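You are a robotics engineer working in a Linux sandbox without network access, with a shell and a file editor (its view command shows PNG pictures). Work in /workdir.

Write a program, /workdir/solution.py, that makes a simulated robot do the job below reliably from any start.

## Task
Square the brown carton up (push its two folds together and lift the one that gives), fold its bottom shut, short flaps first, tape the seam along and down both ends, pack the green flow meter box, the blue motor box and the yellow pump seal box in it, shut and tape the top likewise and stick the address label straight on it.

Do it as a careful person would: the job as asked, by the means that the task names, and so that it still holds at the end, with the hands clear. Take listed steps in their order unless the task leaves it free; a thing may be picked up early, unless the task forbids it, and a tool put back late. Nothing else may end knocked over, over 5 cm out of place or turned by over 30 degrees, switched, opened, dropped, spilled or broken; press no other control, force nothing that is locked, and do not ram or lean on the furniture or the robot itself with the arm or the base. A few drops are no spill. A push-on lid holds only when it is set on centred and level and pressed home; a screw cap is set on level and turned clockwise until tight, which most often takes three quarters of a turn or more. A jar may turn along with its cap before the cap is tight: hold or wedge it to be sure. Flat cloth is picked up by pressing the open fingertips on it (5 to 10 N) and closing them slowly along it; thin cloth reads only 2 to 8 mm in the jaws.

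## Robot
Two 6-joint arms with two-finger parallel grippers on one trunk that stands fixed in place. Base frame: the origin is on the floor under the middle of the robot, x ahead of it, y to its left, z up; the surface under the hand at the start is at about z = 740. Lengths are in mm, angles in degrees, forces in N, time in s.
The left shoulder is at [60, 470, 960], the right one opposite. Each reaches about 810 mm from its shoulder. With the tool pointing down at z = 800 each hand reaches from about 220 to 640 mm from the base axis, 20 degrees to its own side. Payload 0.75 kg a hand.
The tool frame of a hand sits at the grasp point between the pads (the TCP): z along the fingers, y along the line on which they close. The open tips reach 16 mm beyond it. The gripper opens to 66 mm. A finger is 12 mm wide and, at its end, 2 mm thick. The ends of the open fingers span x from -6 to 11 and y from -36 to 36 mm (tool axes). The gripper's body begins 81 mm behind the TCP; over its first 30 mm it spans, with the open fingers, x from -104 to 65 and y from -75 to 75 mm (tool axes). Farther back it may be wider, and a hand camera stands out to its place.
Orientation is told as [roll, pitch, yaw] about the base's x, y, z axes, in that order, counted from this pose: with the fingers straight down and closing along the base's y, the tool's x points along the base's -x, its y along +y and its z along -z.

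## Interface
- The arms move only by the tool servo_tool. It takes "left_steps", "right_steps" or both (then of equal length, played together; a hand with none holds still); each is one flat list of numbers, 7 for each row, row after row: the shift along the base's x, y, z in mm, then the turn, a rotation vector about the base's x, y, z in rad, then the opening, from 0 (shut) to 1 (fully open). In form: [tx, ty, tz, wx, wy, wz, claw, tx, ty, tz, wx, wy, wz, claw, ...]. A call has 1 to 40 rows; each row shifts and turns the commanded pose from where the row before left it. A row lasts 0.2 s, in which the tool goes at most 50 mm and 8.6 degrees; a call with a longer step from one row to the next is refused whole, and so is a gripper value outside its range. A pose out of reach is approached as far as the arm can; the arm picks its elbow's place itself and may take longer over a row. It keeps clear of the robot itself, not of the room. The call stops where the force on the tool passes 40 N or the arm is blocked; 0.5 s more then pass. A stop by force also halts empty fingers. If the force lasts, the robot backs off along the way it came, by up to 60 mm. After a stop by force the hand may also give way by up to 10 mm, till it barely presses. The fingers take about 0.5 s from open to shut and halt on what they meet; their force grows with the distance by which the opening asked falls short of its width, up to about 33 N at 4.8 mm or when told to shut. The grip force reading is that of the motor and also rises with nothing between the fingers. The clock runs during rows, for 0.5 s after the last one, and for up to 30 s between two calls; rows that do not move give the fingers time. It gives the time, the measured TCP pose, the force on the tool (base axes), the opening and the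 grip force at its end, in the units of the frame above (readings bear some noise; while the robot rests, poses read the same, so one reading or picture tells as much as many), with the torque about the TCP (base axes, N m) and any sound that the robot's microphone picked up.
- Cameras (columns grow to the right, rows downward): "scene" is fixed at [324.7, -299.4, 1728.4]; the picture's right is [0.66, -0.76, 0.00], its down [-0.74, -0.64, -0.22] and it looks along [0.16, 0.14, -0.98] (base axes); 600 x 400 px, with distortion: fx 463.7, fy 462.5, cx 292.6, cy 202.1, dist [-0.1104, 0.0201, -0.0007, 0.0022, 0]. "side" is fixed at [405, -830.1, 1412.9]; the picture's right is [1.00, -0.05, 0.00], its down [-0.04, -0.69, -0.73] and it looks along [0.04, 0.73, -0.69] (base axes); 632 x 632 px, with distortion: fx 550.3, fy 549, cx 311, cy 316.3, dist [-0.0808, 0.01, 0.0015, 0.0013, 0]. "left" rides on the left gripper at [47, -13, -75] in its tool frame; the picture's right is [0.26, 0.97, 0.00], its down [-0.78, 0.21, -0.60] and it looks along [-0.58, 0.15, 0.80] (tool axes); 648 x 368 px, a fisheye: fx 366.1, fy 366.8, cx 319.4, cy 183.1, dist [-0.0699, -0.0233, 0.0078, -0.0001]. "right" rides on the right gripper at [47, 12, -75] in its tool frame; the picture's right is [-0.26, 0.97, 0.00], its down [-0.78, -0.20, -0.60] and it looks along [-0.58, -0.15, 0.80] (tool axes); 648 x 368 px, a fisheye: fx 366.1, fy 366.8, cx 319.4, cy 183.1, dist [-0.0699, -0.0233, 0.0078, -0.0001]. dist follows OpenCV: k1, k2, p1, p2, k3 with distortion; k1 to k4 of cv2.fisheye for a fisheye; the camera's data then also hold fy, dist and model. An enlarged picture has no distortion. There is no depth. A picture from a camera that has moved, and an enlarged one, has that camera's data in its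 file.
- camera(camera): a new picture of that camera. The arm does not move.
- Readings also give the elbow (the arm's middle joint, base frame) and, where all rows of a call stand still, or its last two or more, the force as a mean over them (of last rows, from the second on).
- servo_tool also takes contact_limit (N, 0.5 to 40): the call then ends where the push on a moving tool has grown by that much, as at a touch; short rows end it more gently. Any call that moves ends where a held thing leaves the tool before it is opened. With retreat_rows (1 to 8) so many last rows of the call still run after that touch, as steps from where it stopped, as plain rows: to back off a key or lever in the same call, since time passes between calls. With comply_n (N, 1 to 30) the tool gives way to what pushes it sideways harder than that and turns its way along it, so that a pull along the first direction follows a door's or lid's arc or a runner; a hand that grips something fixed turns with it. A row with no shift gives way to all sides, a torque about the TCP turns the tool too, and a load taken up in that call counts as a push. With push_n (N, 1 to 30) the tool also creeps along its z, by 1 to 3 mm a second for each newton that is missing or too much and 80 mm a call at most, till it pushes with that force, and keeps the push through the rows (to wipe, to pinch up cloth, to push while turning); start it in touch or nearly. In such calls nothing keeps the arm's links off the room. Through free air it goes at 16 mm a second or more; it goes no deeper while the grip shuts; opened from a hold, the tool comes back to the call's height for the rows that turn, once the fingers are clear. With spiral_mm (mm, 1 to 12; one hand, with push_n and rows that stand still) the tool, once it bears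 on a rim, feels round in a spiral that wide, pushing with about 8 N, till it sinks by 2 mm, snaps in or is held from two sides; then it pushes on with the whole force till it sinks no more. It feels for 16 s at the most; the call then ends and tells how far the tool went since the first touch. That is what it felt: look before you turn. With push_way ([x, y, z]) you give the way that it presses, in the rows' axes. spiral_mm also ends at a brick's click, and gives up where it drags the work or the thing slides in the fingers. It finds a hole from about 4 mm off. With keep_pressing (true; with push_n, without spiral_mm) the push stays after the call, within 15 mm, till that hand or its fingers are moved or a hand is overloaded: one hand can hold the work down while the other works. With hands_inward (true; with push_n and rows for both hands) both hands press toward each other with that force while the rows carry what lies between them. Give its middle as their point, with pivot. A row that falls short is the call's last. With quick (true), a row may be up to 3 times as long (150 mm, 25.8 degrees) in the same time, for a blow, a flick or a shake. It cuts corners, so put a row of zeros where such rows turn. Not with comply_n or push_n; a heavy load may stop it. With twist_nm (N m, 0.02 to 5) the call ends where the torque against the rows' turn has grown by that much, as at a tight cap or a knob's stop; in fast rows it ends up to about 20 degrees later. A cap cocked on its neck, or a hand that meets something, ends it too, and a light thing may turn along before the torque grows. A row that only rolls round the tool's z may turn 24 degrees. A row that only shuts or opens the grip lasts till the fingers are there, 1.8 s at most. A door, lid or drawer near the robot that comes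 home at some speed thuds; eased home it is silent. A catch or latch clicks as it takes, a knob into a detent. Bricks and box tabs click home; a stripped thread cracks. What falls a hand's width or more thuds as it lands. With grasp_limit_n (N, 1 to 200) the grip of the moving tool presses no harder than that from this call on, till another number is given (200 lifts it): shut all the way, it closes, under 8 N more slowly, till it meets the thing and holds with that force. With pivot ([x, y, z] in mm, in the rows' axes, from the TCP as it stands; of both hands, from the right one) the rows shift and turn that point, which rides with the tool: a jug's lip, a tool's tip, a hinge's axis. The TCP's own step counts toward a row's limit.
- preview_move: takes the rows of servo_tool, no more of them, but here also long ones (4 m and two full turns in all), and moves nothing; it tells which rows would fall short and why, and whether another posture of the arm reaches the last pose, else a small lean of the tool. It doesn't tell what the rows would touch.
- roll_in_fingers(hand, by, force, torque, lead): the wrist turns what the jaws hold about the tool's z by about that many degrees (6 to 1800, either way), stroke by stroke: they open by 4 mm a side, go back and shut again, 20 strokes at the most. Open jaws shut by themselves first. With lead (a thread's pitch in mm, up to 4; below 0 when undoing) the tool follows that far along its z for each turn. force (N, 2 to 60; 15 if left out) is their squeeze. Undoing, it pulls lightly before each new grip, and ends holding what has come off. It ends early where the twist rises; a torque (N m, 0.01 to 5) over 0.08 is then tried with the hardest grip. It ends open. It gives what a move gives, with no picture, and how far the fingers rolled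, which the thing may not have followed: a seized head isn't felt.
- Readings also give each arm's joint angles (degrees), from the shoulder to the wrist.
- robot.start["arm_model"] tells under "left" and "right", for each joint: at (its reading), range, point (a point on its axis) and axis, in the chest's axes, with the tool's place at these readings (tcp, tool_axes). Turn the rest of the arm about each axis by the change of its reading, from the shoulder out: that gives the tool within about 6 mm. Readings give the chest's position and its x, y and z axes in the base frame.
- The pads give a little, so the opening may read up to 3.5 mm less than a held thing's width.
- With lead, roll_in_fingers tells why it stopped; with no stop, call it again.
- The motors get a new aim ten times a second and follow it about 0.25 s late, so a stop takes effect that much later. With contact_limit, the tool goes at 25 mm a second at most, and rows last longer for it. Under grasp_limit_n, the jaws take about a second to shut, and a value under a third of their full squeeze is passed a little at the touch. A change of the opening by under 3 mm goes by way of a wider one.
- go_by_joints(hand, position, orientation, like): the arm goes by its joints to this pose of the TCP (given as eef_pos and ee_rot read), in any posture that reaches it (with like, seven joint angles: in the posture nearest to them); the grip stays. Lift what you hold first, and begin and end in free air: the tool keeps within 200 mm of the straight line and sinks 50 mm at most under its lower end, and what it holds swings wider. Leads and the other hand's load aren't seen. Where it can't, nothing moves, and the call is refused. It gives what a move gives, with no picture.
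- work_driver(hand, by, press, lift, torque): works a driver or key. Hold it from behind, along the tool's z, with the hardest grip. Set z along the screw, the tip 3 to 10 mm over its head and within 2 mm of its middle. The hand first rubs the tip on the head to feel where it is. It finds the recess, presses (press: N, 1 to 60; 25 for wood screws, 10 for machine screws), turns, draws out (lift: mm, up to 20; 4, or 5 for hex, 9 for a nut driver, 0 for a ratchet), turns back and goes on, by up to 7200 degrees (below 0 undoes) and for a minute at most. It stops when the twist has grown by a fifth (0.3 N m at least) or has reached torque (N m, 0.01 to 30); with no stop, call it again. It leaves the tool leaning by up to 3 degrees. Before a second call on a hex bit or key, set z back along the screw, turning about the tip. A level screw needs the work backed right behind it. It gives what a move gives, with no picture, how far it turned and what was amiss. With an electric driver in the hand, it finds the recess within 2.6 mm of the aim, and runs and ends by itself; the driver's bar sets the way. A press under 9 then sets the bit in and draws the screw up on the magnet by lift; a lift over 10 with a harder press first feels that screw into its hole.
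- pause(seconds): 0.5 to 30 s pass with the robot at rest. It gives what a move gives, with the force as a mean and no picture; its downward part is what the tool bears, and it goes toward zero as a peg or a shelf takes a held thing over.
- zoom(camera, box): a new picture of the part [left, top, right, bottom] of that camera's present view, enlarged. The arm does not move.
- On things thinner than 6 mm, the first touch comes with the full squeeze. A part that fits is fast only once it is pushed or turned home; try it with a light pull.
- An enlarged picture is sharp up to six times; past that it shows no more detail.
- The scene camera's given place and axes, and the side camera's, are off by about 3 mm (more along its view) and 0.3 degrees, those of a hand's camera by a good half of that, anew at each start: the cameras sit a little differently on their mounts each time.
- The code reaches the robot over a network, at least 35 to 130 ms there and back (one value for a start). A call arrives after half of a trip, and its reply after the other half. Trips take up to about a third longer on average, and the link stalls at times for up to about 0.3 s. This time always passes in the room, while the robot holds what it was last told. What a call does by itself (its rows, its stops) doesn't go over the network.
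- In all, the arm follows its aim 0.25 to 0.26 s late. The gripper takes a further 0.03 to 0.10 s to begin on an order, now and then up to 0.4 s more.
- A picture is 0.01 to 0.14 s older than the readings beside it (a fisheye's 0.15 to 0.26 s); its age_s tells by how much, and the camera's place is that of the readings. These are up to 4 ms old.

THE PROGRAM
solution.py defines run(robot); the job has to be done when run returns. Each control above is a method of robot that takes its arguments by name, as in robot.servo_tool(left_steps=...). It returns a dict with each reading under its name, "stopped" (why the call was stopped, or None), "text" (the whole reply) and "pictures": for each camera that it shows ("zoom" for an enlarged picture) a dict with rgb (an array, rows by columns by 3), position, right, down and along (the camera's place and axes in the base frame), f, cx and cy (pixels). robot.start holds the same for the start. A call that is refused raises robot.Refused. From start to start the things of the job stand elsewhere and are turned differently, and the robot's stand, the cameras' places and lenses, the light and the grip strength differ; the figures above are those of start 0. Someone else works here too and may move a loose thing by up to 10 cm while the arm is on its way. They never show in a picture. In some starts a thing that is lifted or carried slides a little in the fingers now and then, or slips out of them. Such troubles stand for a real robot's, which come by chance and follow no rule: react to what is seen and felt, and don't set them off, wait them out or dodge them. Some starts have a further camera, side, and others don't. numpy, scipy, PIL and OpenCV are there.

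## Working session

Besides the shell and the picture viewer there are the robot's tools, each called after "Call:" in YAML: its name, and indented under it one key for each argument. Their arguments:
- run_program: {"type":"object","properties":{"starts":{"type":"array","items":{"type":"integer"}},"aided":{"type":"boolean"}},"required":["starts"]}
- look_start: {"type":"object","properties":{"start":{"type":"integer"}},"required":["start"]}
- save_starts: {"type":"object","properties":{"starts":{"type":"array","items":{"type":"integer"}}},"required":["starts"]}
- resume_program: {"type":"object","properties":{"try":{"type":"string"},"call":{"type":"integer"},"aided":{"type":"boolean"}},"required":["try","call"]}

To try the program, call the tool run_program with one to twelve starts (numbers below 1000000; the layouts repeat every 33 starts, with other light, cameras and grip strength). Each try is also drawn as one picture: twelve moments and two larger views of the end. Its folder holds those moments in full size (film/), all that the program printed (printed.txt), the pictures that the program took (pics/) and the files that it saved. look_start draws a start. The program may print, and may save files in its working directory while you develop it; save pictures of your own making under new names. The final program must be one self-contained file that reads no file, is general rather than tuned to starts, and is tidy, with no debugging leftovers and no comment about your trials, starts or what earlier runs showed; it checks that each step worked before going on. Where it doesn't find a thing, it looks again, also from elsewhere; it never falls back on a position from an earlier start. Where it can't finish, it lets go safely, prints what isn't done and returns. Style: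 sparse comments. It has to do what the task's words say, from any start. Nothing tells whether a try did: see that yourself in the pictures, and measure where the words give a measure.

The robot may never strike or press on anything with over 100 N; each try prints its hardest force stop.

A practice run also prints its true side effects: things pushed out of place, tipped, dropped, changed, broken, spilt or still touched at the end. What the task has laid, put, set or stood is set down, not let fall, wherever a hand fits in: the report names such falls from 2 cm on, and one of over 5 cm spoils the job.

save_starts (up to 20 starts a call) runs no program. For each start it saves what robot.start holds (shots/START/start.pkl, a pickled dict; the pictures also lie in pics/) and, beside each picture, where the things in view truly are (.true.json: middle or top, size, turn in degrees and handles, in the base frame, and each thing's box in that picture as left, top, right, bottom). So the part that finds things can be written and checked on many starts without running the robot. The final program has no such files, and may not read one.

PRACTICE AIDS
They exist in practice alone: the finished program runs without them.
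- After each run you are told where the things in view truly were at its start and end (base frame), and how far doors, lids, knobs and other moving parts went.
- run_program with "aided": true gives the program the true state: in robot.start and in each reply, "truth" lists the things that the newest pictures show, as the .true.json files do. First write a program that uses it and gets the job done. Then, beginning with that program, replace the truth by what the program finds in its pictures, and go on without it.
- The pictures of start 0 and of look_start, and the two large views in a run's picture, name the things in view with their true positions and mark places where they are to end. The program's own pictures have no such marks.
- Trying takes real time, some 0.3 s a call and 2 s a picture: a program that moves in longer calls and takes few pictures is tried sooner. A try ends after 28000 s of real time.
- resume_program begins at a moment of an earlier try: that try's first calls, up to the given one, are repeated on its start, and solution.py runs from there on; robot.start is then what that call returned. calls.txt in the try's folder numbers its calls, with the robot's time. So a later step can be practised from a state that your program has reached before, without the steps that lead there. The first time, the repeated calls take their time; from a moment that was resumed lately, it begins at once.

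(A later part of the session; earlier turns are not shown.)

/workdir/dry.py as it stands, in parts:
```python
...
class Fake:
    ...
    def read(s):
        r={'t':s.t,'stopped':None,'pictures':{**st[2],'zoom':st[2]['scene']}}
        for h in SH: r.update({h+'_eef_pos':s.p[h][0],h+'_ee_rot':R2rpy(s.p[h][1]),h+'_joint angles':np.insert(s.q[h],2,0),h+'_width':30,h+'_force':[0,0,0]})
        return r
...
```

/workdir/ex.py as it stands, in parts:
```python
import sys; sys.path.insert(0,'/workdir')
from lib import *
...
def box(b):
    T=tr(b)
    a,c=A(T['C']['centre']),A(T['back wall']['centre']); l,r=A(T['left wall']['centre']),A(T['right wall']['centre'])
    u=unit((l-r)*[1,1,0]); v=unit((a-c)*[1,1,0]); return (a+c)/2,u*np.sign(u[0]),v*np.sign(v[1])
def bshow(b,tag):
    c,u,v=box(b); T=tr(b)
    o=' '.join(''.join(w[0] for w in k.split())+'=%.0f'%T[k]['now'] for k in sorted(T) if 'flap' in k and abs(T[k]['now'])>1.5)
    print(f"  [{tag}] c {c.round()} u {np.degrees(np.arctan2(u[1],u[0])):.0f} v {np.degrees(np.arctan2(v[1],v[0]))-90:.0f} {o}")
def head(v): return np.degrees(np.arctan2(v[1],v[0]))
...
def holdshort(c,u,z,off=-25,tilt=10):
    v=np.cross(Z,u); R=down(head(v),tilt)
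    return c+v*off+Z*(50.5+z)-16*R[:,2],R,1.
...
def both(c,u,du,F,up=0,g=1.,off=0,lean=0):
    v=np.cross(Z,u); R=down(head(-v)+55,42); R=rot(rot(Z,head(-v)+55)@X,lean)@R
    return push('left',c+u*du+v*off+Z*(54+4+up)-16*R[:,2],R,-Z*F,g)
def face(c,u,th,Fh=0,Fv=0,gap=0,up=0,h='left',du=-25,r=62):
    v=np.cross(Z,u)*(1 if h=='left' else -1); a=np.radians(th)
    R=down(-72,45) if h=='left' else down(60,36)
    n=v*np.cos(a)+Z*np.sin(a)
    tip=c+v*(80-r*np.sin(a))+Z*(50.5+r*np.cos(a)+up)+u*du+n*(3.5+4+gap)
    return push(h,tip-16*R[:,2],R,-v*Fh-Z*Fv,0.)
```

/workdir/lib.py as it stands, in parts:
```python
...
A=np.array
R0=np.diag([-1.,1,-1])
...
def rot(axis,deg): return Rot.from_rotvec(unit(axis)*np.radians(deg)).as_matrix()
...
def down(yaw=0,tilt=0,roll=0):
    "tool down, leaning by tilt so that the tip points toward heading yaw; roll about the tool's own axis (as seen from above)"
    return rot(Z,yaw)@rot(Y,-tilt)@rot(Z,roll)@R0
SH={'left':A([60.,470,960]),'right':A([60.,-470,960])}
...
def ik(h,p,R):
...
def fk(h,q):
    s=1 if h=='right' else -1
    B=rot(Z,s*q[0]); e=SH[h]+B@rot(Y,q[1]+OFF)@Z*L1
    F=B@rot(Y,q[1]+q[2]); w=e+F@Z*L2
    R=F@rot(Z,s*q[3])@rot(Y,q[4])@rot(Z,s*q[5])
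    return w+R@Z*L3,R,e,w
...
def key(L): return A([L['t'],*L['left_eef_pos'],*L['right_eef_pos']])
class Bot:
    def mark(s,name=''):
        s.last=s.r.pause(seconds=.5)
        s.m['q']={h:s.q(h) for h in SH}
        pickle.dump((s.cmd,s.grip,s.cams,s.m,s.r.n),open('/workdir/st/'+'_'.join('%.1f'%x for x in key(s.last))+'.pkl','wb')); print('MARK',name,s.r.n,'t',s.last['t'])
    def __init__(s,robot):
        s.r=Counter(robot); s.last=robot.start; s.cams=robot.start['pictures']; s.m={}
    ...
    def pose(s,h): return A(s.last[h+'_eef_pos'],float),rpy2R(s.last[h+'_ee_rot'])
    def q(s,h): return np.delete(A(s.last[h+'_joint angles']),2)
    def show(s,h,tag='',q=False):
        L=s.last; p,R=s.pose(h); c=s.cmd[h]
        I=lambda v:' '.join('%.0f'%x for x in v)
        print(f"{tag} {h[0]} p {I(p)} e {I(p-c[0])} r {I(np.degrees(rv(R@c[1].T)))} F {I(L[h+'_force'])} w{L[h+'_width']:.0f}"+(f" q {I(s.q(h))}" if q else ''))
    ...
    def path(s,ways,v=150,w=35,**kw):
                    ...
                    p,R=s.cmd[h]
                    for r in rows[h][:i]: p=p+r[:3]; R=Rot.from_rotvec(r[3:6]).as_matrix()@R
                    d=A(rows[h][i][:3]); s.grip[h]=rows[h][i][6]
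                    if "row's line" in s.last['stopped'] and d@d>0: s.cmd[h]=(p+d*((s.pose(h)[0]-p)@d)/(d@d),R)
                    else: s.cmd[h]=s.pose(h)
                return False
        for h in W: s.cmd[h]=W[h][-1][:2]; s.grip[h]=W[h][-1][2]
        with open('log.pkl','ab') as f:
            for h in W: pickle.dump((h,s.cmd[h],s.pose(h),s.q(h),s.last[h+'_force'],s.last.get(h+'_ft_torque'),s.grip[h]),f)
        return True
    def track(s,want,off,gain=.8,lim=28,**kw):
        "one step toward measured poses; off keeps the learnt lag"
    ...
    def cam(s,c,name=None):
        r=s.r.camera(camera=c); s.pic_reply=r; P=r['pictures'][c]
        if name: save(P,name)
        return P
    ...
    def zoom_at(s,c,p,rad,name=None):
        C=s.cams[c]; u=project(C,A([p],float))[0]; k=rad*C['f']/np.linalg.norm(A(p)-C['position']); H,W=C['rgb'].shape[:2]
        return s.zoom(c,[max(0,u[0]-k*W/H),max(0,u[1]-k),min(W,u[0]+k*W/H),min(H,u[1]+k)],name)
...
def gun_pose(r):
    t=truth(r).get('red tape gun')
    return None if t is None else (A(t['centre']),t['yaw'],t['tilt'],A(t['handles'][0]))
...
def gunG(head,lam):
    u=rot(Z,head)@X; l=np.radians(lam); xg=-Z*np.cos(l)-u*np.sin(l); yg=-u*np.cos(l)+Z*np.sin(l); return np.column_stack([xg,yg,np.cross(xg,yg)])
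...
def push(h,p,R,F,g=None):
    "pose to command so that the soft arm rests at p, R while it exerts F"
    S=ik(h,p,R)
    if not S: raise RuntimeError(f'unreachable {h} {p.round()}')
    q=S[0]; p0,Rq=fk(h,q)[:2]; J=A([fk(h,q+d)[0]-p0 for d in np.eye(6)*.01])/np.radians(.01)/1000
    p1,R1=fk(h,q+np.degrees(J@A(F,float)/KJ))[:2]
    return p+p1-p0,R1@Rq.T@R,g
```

Call:
resume_program:
  try: "036_start5"
  call: 77
  aided: true

```text
start 5: the program ran to its end; ended at 205 s after 24 calls; force stops 0; side effects: none; picture: runs/040_start5/film.png
truly, at the start (base frame, mm): brown carton middle [380.0, -180.0, 742.0], turned -90.0 degrees; green flow meter box middle [337.0, 102.0, 759.0], turned -162.0 degrees; brown carton inside top [335.0, -180.0, 823.0], turned -90.0 degrees; blue motor box middle [365.0, 189.0, 760.0], turned -115.0 degrees; yellow pump seal box middle [535.0, -29.0, 754.0], turned -147.0 degrees; address label middle [468.0, 110.0, 815.0], turned -90.0 degrees; brown carton back wall middle [380.0, -340.0, 751.0], turned to 178.0 degrees (shut 90.0, open 0.0); brown carton back top flap middle [471.0, -340.0, 751.0], turned to 0.0 degrees (shut 90.0, open 0.0); brown carton back bottom flap middle [289.0, -340.0, 751.0], turned to 0.0 degrees (shut 90.0, open 0.0); label feeder middle [501.0, 110.0, 777.0], turned -90.0 degrees; brown carton left wall middle [380.0, -155.0, 748.0], turned to 2.0 degrees (shut 90.0, open 0.0); brown carton front top flap middle [471.0, -180.0, 742.0], turned to 0.0 degrees (shut 90.0, open 0.0); brown carton left top flap middle [467.0, -155.0, 748.0], turned to 0.0 degrees (shut 90.0, open 0.0); brown carton front bottom flap middle [289.0, -180.0, 742.0], turned to 0.0 degrees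 (shut 90.0, open 0.0); brown carton left bottom flap middle [293.0, -155.0, 748.0], turned to 0.0 degrees (shut 90.0, open 0.0); red tape gun middle [399.0, -616.0, 769.0], turned 10.0 degrees
truly, at the end (base frame, mm): brown carton middle [352.0, -142.0, 871.0], turned -180.0 degrees; green flow meter box middle [337.0, 102.0, 759.0], turned -162.0 degrees; brown carton inside top [353.0, -224.0, 916.0], turned -180.0 degrees; blue motor box middle [365.0, 189.0, 760.0], turned -115.0 degrees; yellow pump seal box middle [573.0, 4.0, 754.0], turned -154.0 degrees; address label middle [468.0, 110.0, 815.0], turned -90.0 degrees; brown carton front bottom flap middle [352.0, -143.0, 963.0], turned to 0.4 degrees (shut 90.0, open 0.0); brown carton back bottom flap middle [347.0, -274.0, 948.0], turned to 50.5 degrees (shut 90.0, open 0.0); brown carton left bottom flap middle [416.0, -222.0, 920.0], turned to 86.7 degrees (shut 90.0, open 0.0); brown carton right bottom flap middle [283.0, -226.0, 919.0], turned to 88.8 degrees (shut 90.0, open 0.0); brown carton back wall middle [347.0, -306.0, 871.0], turned to 92.4 degrees (shut 90.0, open 0.0); brown carton left wall middle [457.0, -223.0, 871.0], turned to 87.6 degrees (shut 90.0, open 0.0); brown carton right wall middle [243.0, -225.0, 871.0], turned to 87.6 degrees (shut 90.0, open 0.0); brown carton front top flap middle [352.0, -142.0, 780.0], turned to -0.0 degrees (shut 90.0, open 0.0); brown carton back top flap middle [347.0, -301.0, 780.0], turned to 6.3 degrees (shut 90.0, open 0.0); brown carton left top flap middle [456.0, -223.0, 784.0], turned to 1.0 degrees (shut 90.0, open 0.0)
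truly, parts that move: brown carton back wall turns from 90 (shut) to 0 (open) degrees: 178 at the start, 91.3 to 178 on the way, 92.4 at the end; brown carton back top flap turns from 90 (shut) to 0 (open) degrees: 0 at the start, -1.1 to 17.8 on the way, 6.3 at the end; brown carton back bottom flap turns from 90 (shut) to 0 (open) degrees: 0 at the start, -0.5 to 89.7 on the way, 50.5 at the end; brown carton left wall turns from 90 (shut) to 0 (open) degrees: 2 at the start, 2 to 88.7 on the way, 87.6 at the end; brown carton front top flap turns from 90 (shut) to 0 (open) degrees: 0 at the start, -0.8 to 3.2 on the way, -0 at the end; brown carton left top flap turns from 90 (shut) to 0 (open) degrees: 0 at the start, 0 to 1.1 on the way, 1 at the end; brown carton front bottom flap turns from 90 (shut) to 0 (open) degrees: 0 at the start, 0 to 7 on the way, 0.4 at the end; brown carton left bottom flap turns from 90 (shut) to 0 (open) degrees: 0 at the start, 0 to 110.6 on the way, 86.7 at the end
state mismatch 0.7000000000000313
  [hold] c [ 400. -118.  871.] u -29 v -30 bbf=6 ftf=3 lbf=100 rbf=96
       e [ 2. -0. -2.] [ 9.  4. 27.]
  [0] c [ 399. -119.  871.] u -28 v -30 bbf=7 fbf=3 ftf=2 lbf=100 rbf=96
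       e [ 7.  6. -7.] [ 9.  5. 26.]
  [12] c [ 390. -136.  870.] u -28 v -30 bbf=22 btf=13 fbf=6 lbf=105 rbf=100
       e [11.  7. -6.] [ 8.  3. 20.]
  [25] c [ 386. -144.  870.] u -28 v -30 bbf=30 btf=18 fbf=6 lbf=109 rbf=104
       e [14. 10. -6.] [ 7.  1. 14.]
  [40] c [ 386. -146.  870.] u -28 v -30 bbf=32 btf=18 fbf=7 lbf=110 rbf=105
       e [19. 14. -4.] [ 6.  1. 13.]
  [52] c [ 386. -146.  870.] u -28 v -30 bbf=33 btf=17 fbf=7 lbf=111 rbf=106
       e [22. 15. -3.] [ 6.  0. 13.]
  [out] c [ 369. -166.  871.] u -22 v -24 bbf=14 fbf=2 lbf=86 rbf=88
       e [ 2.  2. -5.] [  1.   2. -10.]
  [90] c [ 364. -176.  871.] u -20 v -22 bbf=14 lbf=86 rbf=88
       e [4. 0. 0.] [ 1.  2. -9.]
  [0] c [ 364. -176.  871.] u -20 v -22 bbf=14 lbf=86 rbf=88
       e [ 3.  4. -6.] [-0. -3.  0.]
  [12] c [ 362. -182.  871.] u -18 v -20 bbf=15 lbf=84 rbf=88
       e [ 4.  5. -7.] [ 0. -5. -0.]
  [25] c [ 362. -182.  871.] u -18 v -20 bbf=26 lbf=82 rbf=88
       e [ 4.  5. -7.] [ 1. -5.  1.]
  [40] c [ 363. -179.  871.] u -17 v -20 bbf=36 ftf=2 lbf=82 rbf=88
       e [ 6.  3. -7.] [ 1. -3.  5.]
  [52] c [ 364. -178.  871.] u -17 v -19 bbf=46 ftf=3 lbf=84 rbf=89
       e [  2.   1. -11.] [ 2. -1.  7.]
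  [70] c [ 364. -178.  871.] u -17 v -19 bbf=64 btf=3 ftf=3 lbf=87 rbf=89
       e [  0.   0. -14.] [ 2. -1.  8.]
  [90] c [ 365. -180.  871.] u -17 v -19 bbf=89 btf=4 ftf=2 lbf=90 rbf=90
       e [ -2.  -2. -16.] [ 5.  1. 11.]
  [rest] c [ 350. -224.  871.] u 1 v -2 bbf=50 btf=6 lbf=87 rbf=89
MARK two 101 t 204.6
```

```bash
cd /workdir
cat >> ex.py <<'E'
def edge(c,u,th,Fh,Fv,up=0,h='left',du=-20,d=28,back=0):
    v=np.cross(Z,u)*(1 if h=='left' else -1); a=np.radians(th)
    R=down(head(-v)+30,np.interp(th,[0,45],[98,88]))
    pt=c+v*(80+back-81.5*np.sin(a))+Z*(50.5+81.5*np.cos(a)+3.5*np.sin(a)+up)+u*du
    tip=pt+R[:,2]*d-R[:,0]*(6+.325*d)
    return push(h,tip-16*R[:,2],R,-v*Fh-Z*Fv,0.)
E
cat > solution.py <<'E'
import sys; sys.path.insert(0,'/workdir')
from ex import *
def run(robot):
    b=Bot(robot); b.cam('scene'); b.last=b.r.pause(seconds=.5)
    def pic(n): b.zoom_at('side',[400,-120,930],230,n)
    def errs(): print('       e',*[(b.pose(h)[0]-b.cmd[h][0]).round() for h in SH])
    c,u,v=box(b)
    def go(tag,L=None,R=None,**k):
        b.path({h:[w] for h,w in (('left',L),('right',R)) if w},**k); bshow(b,tag); errs()
    p,R,g=edge(c,u,0,0,0,40)
    b.path({'left':[(p+v*60+Z*20,down(-88,60),0),(p,R)],'right':[holdshort(c,u,110),holdshort(c,u,40)]})
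    go('hold',edge(c,u,0,0,0,15),holdshort(c,u,-6),v=60)
    for x in ((0,0,1),(8,2.5,4),(18,2.5,4),(30,2,4),(42,2,4)): go(x[0],edge(c,u,*x),v=60)
    b.path({'left':[edge(c,u,22,0,0,5),edge(c,u,15,0,0,22,back=10),face(c,u,15,gap=35,up=30),face(c,u,17,gap=15)]},v=100); bshow(b,'rest')
    for x in ((17,1,1),(28,2,4),(40,2,5),(52,1.5,5)): go(x[0],face(c,u,*x),v=60)
    pic('a')
    go('out',None,holdshort(c,u,110,-35))
    b.path({'left':[face(c,u,*x) for x in ((65,1,5),(80,.5,5),(90,0,10))]},v=60); bshow(b,90); errs()
    b.mark('one')
    c,u,v=box(b); k=dict(h='right',du=25); c0=c
    b.path({'right':[face(c,u,0,gap=35,up=60,**k),face(c,u,0,gap=18,**k)]})
    L=b.cmd['left'][0]
    for x in ((0,1.5,0),(12,4.5,3),(25,4.5,4),(40,3,4),(52,1.5,5),(70,1,5),(90,0,8)): go(x[0],(L-v*3*x[1],),face(c,u,*x,**k),v=60)
    pic('c')
    b.last=b.r.pause(seconds=3)
    b.path({'left':[face(c,u,65,du=-25),face(c,u,45,gap=25)],'right':[face(c,u,65,**k),face(c,u,45,gap=25,**k)]},v=80); bshow(b,'rest')
    b.mark('two')
E
./py dry.py 172.2 398 -121 872 -28 | grep -v ' e '
```

```text
mark one t 193 [ 56.  35.  76.  22.  31. -31.] [ 43.  11.  78.   3.  81. -19.]
mark two t 204 [ 52.  27.  74.  23.  38. -33.] [ 33.  -4. 114.  24.  40. -41.]
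dry ok
```

Call:
resume_program:
  try: "036_start5"
  call: 77
  aided: true

```text
start 5: the program ran to its end; ended at 213 s after 30 calls; force stops 0; side effects: none; picture: runs/041_start5/film.png
truly, at the start (base frame, mm): brown carton middle [380.0, -180.0, 742.0], turned -90.0 degrees; green flow meter box middle [337.0, 102.0, 759.0], turned -162.0 degrees; brown carton inside top [335.0, -180.0, 823.0], turned -90.0 degrees; blue motor box middle [365.0, 189.0, 760.0], turned -115.0 degrees; yellow pump seal box middle [535.0, -29.0, 754.0], turned -147.0 degrees; address label middle [468.0, 110.0, 815.0], turned -90.0 degrees; brown carton back wall middle [380.0, -340.0, 751.0], turned to 178.0 degrees (shut 90.0, open 0.0); brown carton back top flap middle [471.0, -340.0, 751.0], turned to 0.0 degrees (shut 90.0, open 0.0); brown carton back bottom flap middle [289.0, -340.0, 751.0], turned to 0.0 degrees (shut 90.0, open 0.0); label feeder middle [501.0, 110.0, 777.0], turned -90.0 degrees; brown carton left wall middle [380.0, -155.0, 748.0], turned to 2.0 degrees (shut 90.0, open 0.0); brown carton front top flap middle [471.0, -180.0, 742.0], turned to 0.0 degrees (shut 90.0, open 0.0); brown carton left top flap middle [467.0, -155.0, 748.0], turned to 0.0 degrees (shut 90.0, open 0.0); brown carton front bottom flap middle [289.0, -180.0, 742.0], turned to 0.0 degrees (shut 90.0, open 0.0); brown carton left bottom flap middle [293.0, -155.0, 748.0], turned to 0.0 degrees (shut 90.0, open 0.0); red tape gun middle [399.0, -616.0, 769.0], turned 10.0 degrees
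truly, at the end (base frame, mm): brown carton middle [435.0, -63.0, 871.0], turned 152.0 degrees; green flow meter box middle [337.0, 102.0, 759.0], turned -162.0 degrees; brown carton inside top [396.0, -135.0, 916.0], turned 152.0 degrees; blue motor box middle [365.0, 189.0, 760.0], turned -115.0 degrees; yellow pump seal box middle [573.0, 4.0, 754.0], turned -154.0 degrees; address label middle [468.0, 110.0, 815.0], turned -90.0 degrees; brown carton front bottom flap middle [420.0, -91.0, 946.0], turned to 53.2 degrees (shut 90.0, open 0.0); brown carton back bottom flap middle [367.0, -176.0, 948.0], turned to 51.0 degrees (shut 90.0, open 0.0); brown carton right bottom flap middle [335.0, -103.0, 919.0], turned to 88.8 degrees (shut 90.0, open 0.0); brown carton left bottom flap middle [453.0, -163.0, 919.0], turned to 88.8 degrees (shut 90.0, open 0.0); brown carton back wall middle [352.0, -204.0, 871.0], turned to 92.4 degrees (shut 90.0, open 0.0); brown carton right wall middle [300.0, -83.0, 871.0], turned to 87.6 degrees (shut 90.0, open 0.0); brown carton left wall middle [488.0, -184.0, 871.0], turned to 87.6 degrees (shut 90.0, open 0.0); brown carton front top flap middle [435.0, -63.0, 780.0], turned to -0.0 degrees (shut 90.0, open 0.0); brown carton right top flap middle [300.0, -82.0, 784.0], turned to -0.0 degrees (shut 90.0, open 0.0); brown carton back top flap middle [353.0, -203.0, 780.0], turned to 1.8 degrees (shut 90.0, open 0.0)
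truly, parts that move: brown carton back wall turns from 90 (shut) to 0 (open) degrees: 178 at the start, 91 to 178 on the way, 92.4 at the end; brown carton back top flap turns from 90 (shut) to 0 (open) degrees: 0 at the start, 0 to 9.9 on the way, 1.8 at the end; brown carton back bottom flap turns from 90 (shut) to 0 (open) degrees: 0 at the start, -0.5 to 90.3 on the way, 51 at the end; brown carton left wall turns from 90 (shut) to 0 (open) degrees: 2 at the start, 2 to 89 on the way, 87.6 at the end; brown carton front top flap turns from 90 (shut) to 0 (open) degrees: 0 at the start, -6.6 to 2.1 on the way, -0 at the end; brown carton left top flap turns from 90 (shut) to 0 (open) degrees: 0 at the start, 0 to 1.1 on the way, 1.1 at the end; brown carton front bottom flap turns from 90 (shut) to 0 (open) degrees: 0 at the start, 0 to 90.3 on the way, 53.2 at the end; brown carton left bottom flap turns from 90 (shut) to 0 (open) degrees: 0 at the start, 0 to 93.5 on the way, 88.8 at the end
state mismatch 0.7000000000000313
  [hold] c [ 398. -121.  871.] u -28 v -30 btf=2 lbf=91 rbf=88
       e [ 3. -3.  0.] [ 4. -1.  5.]
  [0] c [ 398. -121.  871.] u -28 v -30 btf=2 fbf=2 lbf=91 rbf=88
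       e [ 3. -2. 16.] [ 4. -1.  5.]
  [8] c [ 398. -121.  871.] u -28 v -30 btf=2 fbf=9 lbf=91 rbf=89
       e [16.  6. 25.] [ 4. -0.  5.]
  [18] c [ 398. -121.  871.] u -28 v -30 btf=2 fbf=17 lbf=92 rbf=89
       e [17.  7. 24.] [ 4. -1.  4.]
  [30] c [ 396. -119.  873.] u -29 v -30 fbf=36 ftf=2 lbf=93 rbf=90
       e [ 8.  0. 18.] [3. 1. 4.]
  [42] c [ 396. -119.  873.] u -29 v -30 fbf=52 ftf=2 lbf=94 rbf=90
       e [ 6.  1. 10.] [3. 1. 4.]
  [rest] c [ 398. -120.  871.] u -29 v -30 fbf=24 ftf=2 lbf=93 rbf=90
  [17] c [ 397. -120.  871.] u -29 v -30 fbf=24 ftf=2 lbf=93 rbf=90
       e [ 1.  3. -6.] [3. 1. 3.]
  [28] c [ 397. -120.  871.] u -29 v -30 fbf=34 ftf=2 lbf=93 rbf=90
       e [9. 6. 0.] [3. 1. 3.]
  [40] c [ 396. -123.  871.] u -29 v -30 btf=2 fbf=43 lbf=93 rbf=90
       e [11.  6.  4.] [2. 0. 3.]
  [52] c [ 396. -124.  871.] u -29 v -31 btf=3 fbf=53 lbf=93 rbf=90
       e [11.  7.  6.] [2. 0. 3.]
  [out] c [ 395. -126.  871.] u -28 v -31 btf=4 fbf=53 lbf=89 rbf=86
       e [10.  4.  6.] [  1.   2. -12.]
  [90] c [ 393. -132.  871.] u -29 v -31 btf=8 fbf=90 ftf=-4 lbf=90 rbf=90
       e [11. -4. 30.] [  1.   2. -10.]
MARK one 95 t 196.1
  [0] c [ 393. -133.  871.] u -29 v -31 btf=8 fbf=90 ftf=-4 lbf=90 rbf=90
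       e [12. -1. 30.] [-1. -2. -1.]
  [12] c [ 392. -136.  870.] u -28 v -31 bbf=11 btf=10 fbf=90 ftf=-7 lbf=90 rbf=90
       e [16.  3. 29.] [ 1. -7. -2.]
  [25] c [ 392. -136.  870.] u -28 v -31 bbf=23 btf=10 fbf=90 ftf=-7 lbf=90 rbf=90
       e [16.  3. 29.] [ 2. -7. -1.]
  [40] c [ 392. -136.  870.] u -28 v -31 bbf=36 btf=10 fbf=90 ftf=-7 lbf=90 rbf=90
       e [14. -1. 29.] [ 2. -6.  1.]
  [52] c [ 392. -137.  870.] u -28 v -31 bbf=48 btf=10 fbf=90 ftf=-7 lbf=90 rbf=90
       e [11. -4. 29.] [ 2. -3.  3.]
  [70] c [ 392. -136.  870.] u -28 v -31 bbf=67 btf=10 fbf=90 ftf=-6 lbf=90 rbf=90
       e [11. -5. 29.] [ 2. -3.  5.]
  [90] c [ 394. -134.  871.] u -28 v -30 bbf=90 btf=8 fbf=90 ftf=-5 lbf=90 rbf=90
       e [10. -6. 30.] [ 5.  1. 11.]
  [rest] c [ 394. -134.  871.] u -28 v -30 bbf=51 btf=2 fbf=53 lbf=89 rbf=89
MARK two 107 t 212.5
```

```bash
cd /workdir
cp solution.py exp_long.py
cat > t1.py <<'E'
from ex import *
for gam in (0,15,30,40):
  for c,psi in ((A([394,-134,871.]),-28),(A([440,-120,790.]),-28)):
    u=rot(Z,psi)@X; H=psi+180; Rt=rot(Y,-gam)@R0; pt=A([-45,-17,-2.])
    def at(x,z,lam): G=gunG(H,lam); return c+u*x+Z*(54+z)+G@(pt-[141.5,-50.5,0]),G@Rt
    print(gam,c)
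    for x,z,l in ((150,-45,13),(120,12,20),(0,12,30),(-120,12,45),(-120,-50,50),(-125,-60,30)):
        S=ik('right',*at(x,z,l)); print('   ',x,z,l,at(x,z,l)[0].round(),S[0].round() if S else None)
E
./py t1.py; cat runs/014_start5/printed.txt | head -30
```

```text
0 [ 394. -134.  871.]
    150 -45 13 [ 519. -198. 1069.] [ 15.  14. 110. 117.  56.  34.]
    120 12 20 [ 472. -173. 1124.] [ 21.   2. 114. 117.  48.  33.]
    0 12 30 [ 338. -102. 1115.] [ 46. -10. 130. 150.  34.  -5.]
    -120 12 45 [ 193.  -25. 1093.] [  82.   -6.  131. -148.   40.  -71.]
    -120 -50 50 [ 182.  -19. 1021.] [  84.    5.  136. -152.   54.  -67.]
    -125 -60 30 [ 228.  -43. 1043.] [  74.   -1.  138. -164.   48.  -41.]
0 [ 440. -120.  790.]
    150 -45 13 [ 565. -184.  988.] [ 15.  30. 102. 122.  60.  26.]
    120 12 20 [ 518. -159. 1043.] [ 20.  18. 109. 124.  54.  21.]
    0 12 30 [ 384.  -88. 1034.] [ 42.   8. 128. 153.  49. -11.]
    -120 12 45 [ 239.  -11. 1012.] [  73.    9.  132. -166.   52.  -54.]
    -120 -50 50 [228.  -5. 940.] [  76.   23.  132. -165.   66.  -56.]
    -125 -60 30 [274. -29. 962.] [  66.   18.  134. -176.   62.  -32.]
15 [ 394. -134.  871.]
    150 -45 13 [ 519. -198. 1069.] [ 17.   8. 107.  97.  41.  54.]
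    120 12 20 [ 472. -173. 1124.] [ 24.  -2. 110.  91.  32.  59.]
    0 12 30 [ 338. -102. 1115.] [ 52. -14. 125. 162.   8. -14.]
    -120 12 45 [ 193.  -25. 1093.] [  88.   -7.  124. -108.   38. -105.]
    -120 -50 50 [ 182.  -19. 1021.] [  91.    3.  129. -121.   48.  -91.]
    -125 -60 30 [ 228.  -43. 1043.] [  79.   -5.  131. -131.   32.  -70.]
15 [ 440. -120.  790.]
    150 -45 13 [ 565. -184.  988.] [ 17.  24. 101. 108.  43.  40.]
    120 12 20 [ 518. -159. 1043.] [ 23.  12. 108. 109.  35.  37.]
    0 12 30 [ 384.  -88. 1034.] [ 47.   1. 125. 162.  25. -16.]
    -120 12 45 [ 239.  -11. 1012.] [  80.    6.  127. -134.   41.  -78.]
    -120 -50 50 [228.  -5. 940.] [  82.   19.  128. -140.   54.  -72.]
    -125 -60 30 [274. -29. 962.] [  70.   11.  131. -156.   41.  -46.]
30 [ 394. -134.  871.]
    150 -45 13 [ 519. -198. 1069.] [ 20.   6. 100.  62.  34.  89.]
    120 12 20 [ 472. -173. 1124.] [ 28.  -3. 102.  45.  29. 105.]
    0 12 30 [ 338. -102. 1115.] [  57.  -13.  115.  -37.   17. -173.]
    -120 12 45 [ 193.  -25. 1093.] [  92.   -3.  113.  -79.   49. -131.]
    -120 -50 50 [ 182.  -19. 1021.] [  95.    5.  119.  -92.   52. -115.]
    -125 -60 30 [ 228.  -43. 1043.] [  82.   -5.  122.  -84.   32. -114.]
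30 [ 440. -120.  790.]
    150 -45 13 [ 565. -184.  988.] [20. 20. 96. 77. 31. 71.]
    120 12 20 [ 518. -159. 1043.] [ 27.  10. 102.  68.  23.  79.]
    0 12 30 [ 384.  -88. 1034.] [  52.   -1.  119. -111.    6. -100.]
    -120 12 45 [ 239.  -11. 1012.] [  84.    6.  118.  -98.   41. -110.]
    -120 -50 50 [228.  -5. 940.] [  87.   18.  120. -109.   49.  -96.]
    -125 -60 30 [274. -29. 962.] [  74.    8.  124. -116.   28.  -82.]
40 [ 394. -134.  871.]
    150 -45 13 [ 519. -198. 1069.] [ 23.   7.  94.  38.  38. 113.]
    120 12 20 [ 472. -173. 1124.] [ 31.  -1.  95.  20.  37. 129.]
    0 12 30 [ 338. -102. 1115.] [  60.  -10.  108.  -34.   33. -176.]
    -120 12 45 [ 193.  -25. 1093.] [  93.    1.  104.  -67.   58. -141.]
    -120 -50 50 [ 182.  -19. 1021.] [  96.    8.  111.  -77.   59. -127.]
    -125 -60 30 [ 228.  -43. 1043.] [  83.   -3.  114.  -62.   41. -134.]
40 [ 440. -120.  790.]
    150 -45 13 [ 565. -184.  988.] [ 22.  20.  91.  48.  31. 100.]
    120 12 20 [ 518. -159. 1043.] [ 29.  10.  96.  31.  26. 116.]
    0 12 30 [ 384.  -88. 1034.] [  55.    0.  112.  -47.   18. -163.]
    -120 12 45 [ 239.  -11. 1012.] [  86.    9.  110.  -79.   48. -127.]
    -120 -50 50 [228.  -5. 940.] [  89.   19.  113.  -91.   52. -112.]
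    -125 -60 30 [274. -29. 962.] [  76.    8.  117.  -83.   30. -113.]
state mismatch 0.9999999999998508
grip r p 343 -637 770 e -5 6 3 r 2 -0 0 F -5 4 4 w22
33.0
nominal [-48.63  17.    25.77] [ 31.91   0.   -20.73]
g r p 343 -637 770 e -5 6 3 r 2 -0 0 F -4 4 4 w22 q -46 20 140 82 26 -133
   gun (10.0, 0) centre in tool [-50.08  11.32  31.36] handle [ 30.22  -5.29 -16.45]
up r p 340 -635 908 e -8 7 -9 r 2 1 1 F -0 -0 -11 w22 q -46 -6 134 38 44 -82
   gun (11.0, 4) centre in tool [-51.24  14.42  33.22] handle [ 27.08  -3.14 -17.3 ]
MARK a 52 t 72.4
vert r p 427 -195 1141 e 1 -2 -15 r -3 2 -1 F -6 -8 -8 w22 q 40 -13 107 -13 28 172
   gun (-43.0, 90) centre in tool [-50.73  21.47  34.8 ] handle [ 26.51   5.14 -17.5 ]
MARK b 59 t 86.3
```

```bash
cd /workdir && cat >> ex.py <<'E'
def jway(h,q0,q1,step=6):
    n=int(np.abs(A(q1)-q0).max()/step)+1
    return [fk(h,q0+(A(q1)-q0)*t)[:2] for t in np.linspace(0,1,n+1)[1:]]
E
cat > t1.py <<'E'
from ex import *
h='right'; c=A([399,-616,769.]); G=rot(Z,10); Rt=rot(Z,180)@R0; pt=A([-45,-17,-2.])
for up in (0,100,220): print(ik(h,c+G@pt+Z*up,G@Rt))
q0=ik(h,c+G@pt+Z*220,G@Rt)[0]
G1=gunG(152,13); q1=ik(h,A([450,-380,1130.]),G1@Rt)[1]; print(q1)
for p,R in jway(h,q0,q1,12):
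    Gg=R@Rt.T; o=p-Gg@pt
    print(p.round(),(o+Gg@[141,-50,0]).round(),(o+Gg@[-153,-17,0]).round(),'slip torque %.2f'%abs(Gg[2,2]))
E
./py t1.py
```

```text
[array([-29.81,  22.87, 122.34,   0.  ,  34.79, 140.19]), array([ -29.81,   22.87,  122.34, -180.  ,  -34.79,  -39.81])]
[array([-29.81,   8.53, 118.59,   0.  ,  52.88, 140.19]), array([ -29.81,    8.53,  118.59, -180.  ,  -52.88,  -39.81])]
[array([-29.81,  -1.43, 105.84,   0.  ,  75.59, 140.19]), array([ -29.81,   -1.43,  105.84, -180.  ,  -75.59,  -39.81])]
[-16.25  -3.83 120.21 -84.72 -79.48  50.13]
[ 383. -670.  987.] [ 567. -635. 1005.] [ 281. -708.  984.] slip torque 0.98
[ 410. -694.  996.] [ 582. -619. 1019.] [ 319. -752.  994.] slip torque 0.91
[ 440. -709. 1013.] [ 591. -596. 1028.] [ 363. -784. 1018.] slip torque 0.80
[ 471. -713. 1034.] [ 593. -568. 1031.] [ 411. -801. 1052.] slip torque 0.67
[ 500. -704. 1058.] [ 588. -539. 1028.] [ 459. -798. 1093.] slip torque 0.53
[ 526. -683. 1082.] [ 578. -512. 1019.] [ 503. -774. 1135.] slip torque 0.39
[ 546. -650. 1103.] [ 565. -489. 1007.] [ 539. -732. 1174.] slip torque 0.26
[ 557. -608. 1120.] [ 549. -469.  993.] [ 562. -674. 1206.] slip torque 0.16
[ 558. -560. 1132.] [ 533. -452.  979.] [ 569. -606. 1229.] slip torque 0.08
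[ 548. -509. 1138.] [ 516. -436.  966.] [ 557. -534. 1242.] slip torque 0.02
[ 526. -459. 1139.] [ 499. -421.  956.] [ 528. -467. 1246.] slip torque 0.00
[ 492. -415. 1136.] [ 480. -405.  947.] [ 484. -411. 1243.] slip torque 0.01
[ 450. -380. 1130.] [ 458. -386.  941.] [ 428. -370. 1235.] slip torque 0.00
```

```bash
cd /workdir && cat >> ex.py <<'E'
RT=rot(Z,180)@R0; PT=A([-45,-17,-2.])
def roller(c,u,x,z,lam,F=(0,0),side=0):
    G=gunG(head(u)+180,lam); v=np.cross(Z,u); r=c+u*x+Z*(54+z)+v*side
    return r+G@(PT-[141.5,-50.5,0]),G@RT
def rollnow(b,c,u):
    p,R=b.pose('right'); G=R@RT.T; r=p-G@(PT-[141.5,-50.5,0])-c; v=np.cross(Z,u)
    return A([r@u,r@v,r[2]-54,np.degrees(np.arctan2(G[:,0]@u,-G[2,0])),np.degrees(np.arcsin(G[2,2]))]).round()
E
cat > solution.py <<'E'
import sys; sys.path.insert(0,'/workdir')
from ex import *
def run(robot):
    b=Bot(robot); b.cam('scene'); b.last=b.r.pause(seconds=.5); h='right'
    def pic(n): b.zoom_at('scene',[420,-140,930],200,n)
    def errs(): print('       e',*[(b.pose(h)[0]-b.cmd[h][0]).round() for h in SH])
    c,u,v=box(b)
    g=A([399,-616,769.]); G=rot(Z,10); p,R=g+G@PT,G@RT
    b.path({'left':[both(c,u,-45,0,90)],h:[(b.cmd[h][0]+[-20,-90,40],)]})
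    b.path({h:jway(h,b.q(h),ik(h,p+Z*130,R)[0],20)},v=200,w=42); b.go(h,p+Z*40,R,1.); b.show(h,q=True)
    b.go(h,p,v=60); b.go(h,g=0.); b.last=b.r.pause(seconds=.5); b.show(h)
    b.go(h,p+Z*30,v=40); b.go(h,p+Z*200,v=100)
    q1=ik(h,A([450,-380,1130.]),gunG(152,13)@RT)[1]
    b.path({h:jway(h,b.q(h),q1,8)},v=150,w=42); b.show(h,q=True)
    b.path({'left':[both(c,u,-45,0,45),both(c,u,-45,4,20,.75),both(c,u,-45,7,0,.58),both(c,u,-45,10,0,.58)]},v=60); bshow(b,'held'); errs()
    c,u,v=box(b)
    b.path({h:[roller(c,u,165,40,13),roller(c,u,155,-40,13)]}); print(rollnow(b,c,u))
    b.cam('scene','a'); print(gun_pose(b.pic_reply),b.pose(h))
    b.cam('side','b')
    b.mark('ready')
E
./py dry.py 212.5 394 -134 871 -28 | grep -v ' e '
```

```text
[155.   0. -40.  13.   0.]
None (array([ 523.57, -200.63, 1074.26]), array([[ 0.2 , -0.86,  0.47],
       [-0.11,  0.46,  0.88],
       [-0.97, -0.22, -0.  ]]))
mark ready t 242 [63. 36. 73. -0. 34.  0.] [ 14.  14. 109. -64. -56.  36.]
dry ok
```

Call:
resume_program:
  try: "041_start5"
  call: 107
  aided: true

```text
start 5: the program ran to its end; ended at 243 s after 16 calls; force stops 0; side effects: pk carton back bottom is still touched; pk carton front bottom is still touched; pk gun is still touched; pk gun does not stay where it was left; picture: runs/042_start5/film.png
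truly, at the start (base frame, mm): brown carton middle [380.0, -180.0, 742.0], turned -90.0 degrees; green flow meter box middle [337.0, 102.0, 759.0], turned -162.0 degrees; brown carton inside top [335.0, -180.0, 823.0], turned -90.0 degrees; blue motor box middle [365.0, 189.0, 760.0], turned -115.0 degrees; yellow pump seal box middle [535.0, -29.0, 754.0], turned -147.0 degrees; address label middle [468.0, 110.0, 815.0], turned -90.0 degrees; brown carton back wall middle [380.0, -340.0, 751.0], turned to 178.0 degrees (shut 90.0, open 0.0); brown carton back top flap middle [471.0, -340.0, 751.0], turned to 0.0 degrees (shut 90.0, open 0.0); brown carton back bottom flap middle [289.0, -340.0, 751.0], turned to 0.0 degrees (shut 90.0, open 0.0); label feeder middle [501.0, 110.0, 777.0], turned -90.0 degrees; brown carton left wall middle [380.0, -155.0, 748.0], turned to 2.0 degrees (shut 90.0, open 0.0); brown carton front top flap middle [471.0, -180.0, 742.0], turned to 0.0 degrees (shut 90.0, open 0.0); brown carton left top flap middle [467.0, -155.0, 748.0], turned to 0.0 degrees (shut 90.0, open 0.0); brown carton front bottom flap middle [289.0, -180.0, 742.0], turned to 0.0 degrees (shut 90.0, open 0.0); brown carton left bottom flap middle [293.0, -155.0, 748.0], turned to 0.0 degrees (shut 90.0, open 0.0); red tape gun middle [399.0, -616.0, 769.0], turned 10.0 degrees
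truly, at the end (base frame, mm): brown carton middle [437.0, -55.0, 871.0], turned 151.0 degrees; green flow meter box middle [337.0, 102.0, 759.0], turned -162.0 degrees; brown carton inside top [397.0, -127.0, 916.0], turned 151.0 degrees; blue motor box middle [365.0, 189.0, 760.0], turned -115.0 degrees; yellow pump seal box middle [573.0, 4.0, 754.0], turned -154.0 degrees; address label middle [468.0, 110.0, 815.0], turned -90.0 degrees; brown carton right bottom flap middle [338.0, -95.0, 918.0], turned to 90.0 degrees (shut 90.0, open 0.0); brown carton back bottom flap middle [375.0, -162.0, 922.0], turned to 90.3 degrees (shut 90.0, open 0.0); red tape gun middle [612.0, -464.0, 971.0], turned 82.0 degrees; brown carton front bottom flap middle [417.0, -91.0, 922.0], turned to 89.4 degrees (shut 90.0, open 0.0); brown carton right wall middle [302.0, -75.0, 871.0], turned to 88.9 degrees (shut 90.0, open 0.0); brown carton back wall middle [355.0, -197.0, 871.0], turned to 91.1 degrees (shut 90.0, open 0.0); brown carton left bottom flap middle [454.0, -158.0, 918.0], turned to 90.0 degrees (shut 90.0, open 0.0); brown carton right top flap middle [303.0, -75.0, 784.0], turned to -0.0 degrees (shut 90.0, open 0.0); brown carton left wall middle [490.0, -178.0, 871.0], turned to 88.9 degrees (shut 90.0, open 0.0); brown carton back top flap middle [356.0, -197.0, 780.0], turned to 0.3 degrees (shut 90.0, open 0.0)
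truly, parts that move: brown carton back wall turns from 90 (shut) to 0 (open) degrees: 178 at the start, 91 to 178 on the way, 91.1 at the end; brown carton back top flap turns from 90 (shut) to 0 (open) degrees: 0 at the start, 0 to 9.9 on the way, 0.3 at the end; brown carton back bottom flap turns from 90 (shut) to 0 (open) degrees: 0 at the start, -0.5 to 90.3 on the way, 90.3 at the end; brown carton left wall turns from 90 (shut) to 0 (open) degrees: 2 at the start, 2 to 89 on the way, 88.9 at the end; brown carton front top flap turns from 90 (shut) to 0 (open) degrees: 0 at the start, -6.6 to 2.1 on the way, -0 at the end; brown carton left top flap turns from 90 (shut) to 0 (open) degrees: 0 at the start, 0 to 1.1 on the way, 1.1 at the end; brown carton front bottom flap turns from 90 (shut) to 0 (open) degrees: 0 at the start, 0 to 90.3 on the way, 89.4 at the end; brown carton left bottom flap turns from 90 (shut) to 0 (open) degrees: 0 at the start, 0 to 93.5 on the way, 90 at the end
state mismatch 0.6000000000000227
 r p 360 -637 814 e 3 4 7 r -1 1 1 F 2 0 4 w66 q -28 16 121 -2 44 142
 r p 360 -638 774 e 2 3 7 r -1 1 0 F 1 -1 5 w22
 r p 541 -665 1054 e 91 -285 -76 r 62 48 -86 F 10 -5 -5 w22 q -22 1 114 -58 -0 112
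  [held] c [ 396. -126.  871.] u -29 v -30 bbf=90 fbf=89 lbf=90 rbf=90
       e [ 5. -9. 29.] [  91. -284.  -75.]
[310. -38.  13. -30.  23.]
(array([ 613., -464.,  971.]), 82.0, 67, array([ 610., -536., 1034.])) (array([ 613.9, -479.6, 1011.3]), array([[ 0.11,  0.51,  0.85],
       [ 0.84,  0.41, -0.35],
       [-0.53,  0.75, -0.39]]))
MARK ready 123 t 242.6
```

```bash
cd /workdir
python3 - <<'E'
s=open('lib.py').read()
s=s.replace("""        s.last=s.r.pause(seconds=.5)
        s.m['q']={h:s.q(h) for h in SH}
        pickle.dump((s.cmd,s.grip,s.cams,s.m,s.r.n),open('/workdir/st/'+'_'.join('%.1f'%x for x in key(s.last))+'.pkl','wb')); print('MARK',name,s.r.n,'t',s.last['t'])
""","""        s.last=s.r.pause(seconds=.5); s.keep(); print('MARK',name,s.r.n,'t',s.last['t'])
    def keep(s):
        if type(s.r.r).__name__=='Fake': return
        s.m['q']={h:s.q(h) for h in SH}
        cams={k:{**c,'rgb':np.zeros(c['rgb'].shape[:2]+(0,),np.uint8)} for k,c in s.cams.items()}
        pickle.dump((s.cmd,s.grip,cams,s.m,s.r.n),open('/workdir/st/'+'_'.join('%.1f'%x for x in key(s.last))+'.pkl','wb'))
""")
s=s.replace("""s.grip[h]),f)
        return True""","""s.grip[h]),f)
        s.keep()
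        return True""")
open('lib.py','w').write(s)
E
cat > t1.py <<'E'
from ex import *
h='right'; c=A([399,-616,769.]); G=rot(Z,10); Rt=RT; pt=PT
q0=ik(h,c+G@pt+Z*200,G@Rt)[0]
qa=A([-8,-12,120,0,14,5.]); qb=A([-8,-12,120,0,-14,5.])
q1=ik(h,A([500,-330,1130.]),gunG(152,13)@Rt)[1]; print(q1)
for a,b in ((q0,qa),(qa,qb),(qb,q1)):
  for p,R in jway(h,a,b,25):
    Gg=R@Rt.T; o=p-Gg@pt
    print(p.round(),(o+Gg@[141,-50,0]).round(),(o+Gg@[-153,-17,0]).round(),'slip torque %.2f'%abs(Gg[2,2]))
  print()
E
./py t1.py
```

```text
[ -5.99   3.08 111.82 -80.34 -70.13  50.41]
[ 389. -632.  972.] [ 557. -548.  993.] [ 302. -696.  965.] slip torque 0.99
[ 419. -619.  982.] [ 532. -468. 1000.] [ 369. -715.  981.] slip torque 0.94
[ 447. -603.  997.] [ 487. -418.  987.] [ 440. -709. 1014.] slip torque 0.87
[ 472. -582. 1016.] [ 443. -405.  959.] [ 501. -676. 1061.] slip torque 0.78
[ 492. -559. 1040.] [ 416. -426.  930.] [ 543. -620. 1113.] slip torque 0.66
[ 507. -533. 1067.] [ 416. -470.  914.] [ 560. -550. 1160.] slip torque 0.53

[ 527. -536. 1111.] [ 476. -479.  939.] [ 557. -549. 1214.] slip torque 0.31
[ 536. -537. 1159.] [ 528. -486.  977.] [ 540. -547. 1267.] slip torque 0.07

[ 554. -503. 1188.] [ 574. -478. 1001.] [ 540. -498. 1295.] slip torque 0.12
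[ 558. -444. 1195.] [ 593. -432. 1010.] [ 529. -434. 1299.] slip torque 0.20
[ 540. -380. 1174.] [ 572. -374.  988.] [ 508. -371. 1277.] slip torque 0.16
[ 500. -330. 1130.] [ 508. -336.  941.] [ 478. -320. 1235.] slip torque 0.00
```

```bash
cd /workdir && python3 - <<'E'
s=open('solution.py').read()
s=s.replace("""    q1=ik(h,A([450,-380,1130.]),gunG(152,13)@RT)[1]
    b.path({h:jway(h,b.q(h),q1,8)},v=150,w=42); b.show(h,q=True)
""","""    qa=A([-12,-12,118,0,14,5.]); qb=A([-12,-12,118,0,-14,5.]); q1=ik(h,A([500,-330,1130.]),gunG(152,13)@RT)[1]
    b.path({h:jway(h,b.q(h),qa,8)},v=150,w=42); b.show(h,q=True)
    b.goj(h,*fk(h,qb)[:2],qb); b.show(h,q=True)
    b.path({h:jway(h,qb,q1,8)},v=150,w=42); b.show(h,q=True)
""")
open('solution.py','w').write(s)
E
./py dry.py 212.5 394 -134 871 -28 | grep -v ' e '
```

```text
[155.   0. -40.  13.  -0.]
None (array([ 523.57, -200.63, 1074.26]), array([[ 0.2 , -0.86,  0.47],
       [-0.11,  0.46,  0.88],
       [-0.97, -0.22,  0.  ]]))
mark ready t 247 [63. 36. 73. -0. 34.  0.] [ 14.  14. 109. -64. -56.  36.]
dry ok
```

Call:
resume_program:
  try: "041_start5"
  call: 107
  aided: true

```text
start 5: the program ran to its end; ended at 250 s after 18 calls; force stops 0; side effects: pk carton back bottom is still touched; pk carton front bottom is still touched; pk gun is still touched; pk gun does not stay where it was left; picture: runs/043_start5/film.png
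truly, at the start (base frame, mm): brown carton middle [380.0, -180.0, 742.0], turned -90.0 degrees; green flow meter box middle [337.0, 102.0, 759.0], turned -162.0 degrees; brown carton inside top [335.0, -180.0, 823.0], turned -90.0 degrees; blue motor box middle [365.0, 189.0, 760.0], turned -115.0 degrees; yellow pump seal box middle [535.0, -29.0, 754.0], turned -147.0 degrees; address label middle [468.0, 110.0, 815.0], turned -90.0 degrees; brown carton back wall middle [380.0, -340.0, 751.0], turned to 178.0 degrees (shut 90.0, open 0.0); brown carton back top flap middle [471.0, -340.0, 751.0], turned to 0.0 degrees (shut 90.0, open 0.0); brown carton back bottom flap middle [289.0, -340.0, 751.0], turned to 0.0 degrees (shut 90.0, open 0.0); label feeder middle [501.0, 110.0, 777.0], turned -90.0 degrees; brown carton left wall middle [380.0, -155.0, 748.0], turned to 2.0 degrees (shut 90.0, open 0.0); brown carton front top flap middle [471.0, -180.0, 742.0], turned to 0.0 degrees (shut 90.0, open 0.0); brown carton left top flap middle [467.0, -155.0, 748.0], turned to 0.0 degrees (shut 90.0, open 0.0); brown carton front bottom flap middle [289.0, -180.0, 742.0], turned to 0.0 degrees (shut 90.0, open 0.0); brown carton left bottom flap middle [293.0, -155.0, 748.0], turned to 0.0 degrees (shut 90.0, open 0.0); red tape gun middle [399.0, -616.0, 769.0], turned 10.0 degrees
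truly, at the end (base frame, mm): brown carton middle [436.0, -59.0, 871.0], turned 151.0 degrees; green flow meter box middle [337.0, 102.0, 759.0], turned -162.0 degrees; brown carton inside top [396.0, -131.0, 916.0], turned 151.0 degrees; blue motor box middle [365.0, 189.0, 760.0], turned -115.0 degrees; yellow pump seal box middle [573.0, 4.0, 754.0], turned -154.0 degrees; address label middle [468.0, 110.0, 815.0], turned -90.0 degrees; brown carton right bottom flap middle [336.0, -99.0, 918.0], turned to 90.0 degrees (shut 90.0, open 0.0); brown carton back bottom flap middle [373.0, -165.0, 922.0], turned to 90.3 degrees (shut 90.0, open 0.0); red tape gun middle [558.0, -225.0, 1028.0], turned -37.0 degrees; brown carton front bottom flap middle [416.0, -95.0, 923.0], turned to 89.3 degrees (shut 90.0, open 0.0); brown carton right wall middle [301.0, -78.0, 871.0], turned to 88.7 degrees (shut 90.0, open 0.0); brown carton back wall middle [354.0, -201.0, 871.0], turned to 91.2 degrees (shut 90.0, open 0.0); brown carton left bottom flap middle [453.0, -161.0, 918.0], turned to 90.0 degrees (shut 90.0, open 0.0); brown carton right top flap middle [301.0, -78.0, 784.0], turned to -0.0 degrees (shut 90.0, open 0.0); brown carton back top flap middle [354.0, -201.0, 780.0], turned to -0.2 degrees (shut 90.0, open 0.0); brown carton front top flap middle [435.0, -61.0, 780.0], turned to 2.7 degrees (shut 90.0, open 0.0)
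truly, parts that move: brown carton back wall turns from 90 (shut) to 0 (open) degrees: 178 at the start, 91.2 to 178 on the way, 91.2 at the end; brown carton back top flap turns from 90 (shut) to 0 (open) degrees: 0 at the start, -0.3 to 1.8 on the way, -0.2 at the end; brown carton back bottom flap turns from 90 (shut) to 0 (open) degrees: 0 at the start, 0 to 90.3 on the way, 90.3 at the end; brown carton left wall turns from 90 (shut) to 0 (open) degrees: 2 at the start, 2 to 88.8 on the way, 88.7 at the end; brown carton front top flap turns from 90 (shut) to 0 (open) degrees: 0 at the start, 0 to 2.7 on the way, 2.7 at the end; brown carton left top flap turns from 90 (shut) to 0 (open) degrees: 0 at the start, 0 to 0 on the way, 0 at the end; brown carton front bottom flap turns from 90 (shut) to 0 (open) degrees: 0 at the start, 0 to 89.3 on the way, 89.3 at the end; brown carton left bottom flap turns from 90 (shut) to 0 (open) degrees: 0 at the start, 0 to 90 on the way, 90 at the end
state mismatch 0.6000000000000227
 r p 360 -637 813 e 3 4 6 r -1 1 1 F 2 0 4 w66 q -28 16 121 -2 44 143
 r p 360 -637 773 e 2 3 6 r -1 1 0 F -4 3 3 w22
 r p 510 -565 1071 e 3 1 -12 r 1 2 1 F 11 -1 -2 w22 q -12 -10 118 3 15 2
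 r p 538 -572 1154 e 4 -2 -22 r 1 3 -0 F 9 0 -2 w22 q -12 -10 118 -0 -13 6
 r p 500 -333 1113 e 0 -3 -17 r -1 2 -1 F -10 0 -6 w22 q -6 4 113 -81 -70 50
  [held] c [ 395. -130.  871.] u -29 v -30 bbf=90 fbf=89 lbf=90 rbf=90
       e [ 5. -9. 29.] [  0.  -3. -17.]
[154.  -9. -54.  12.   2.]
(array([ 558., -225., 1028.]), -37.0, 89, array([ 527., -205., 1116.])) (array([ 524.6, -202.2, 1060.6]), array([[ 0.17, -0.86,  0.49],
       [-0.13,  0.47,  0.87],
       [-0.98, -0.21, -0.03]]))
MARK ready 125 t 250.1
```

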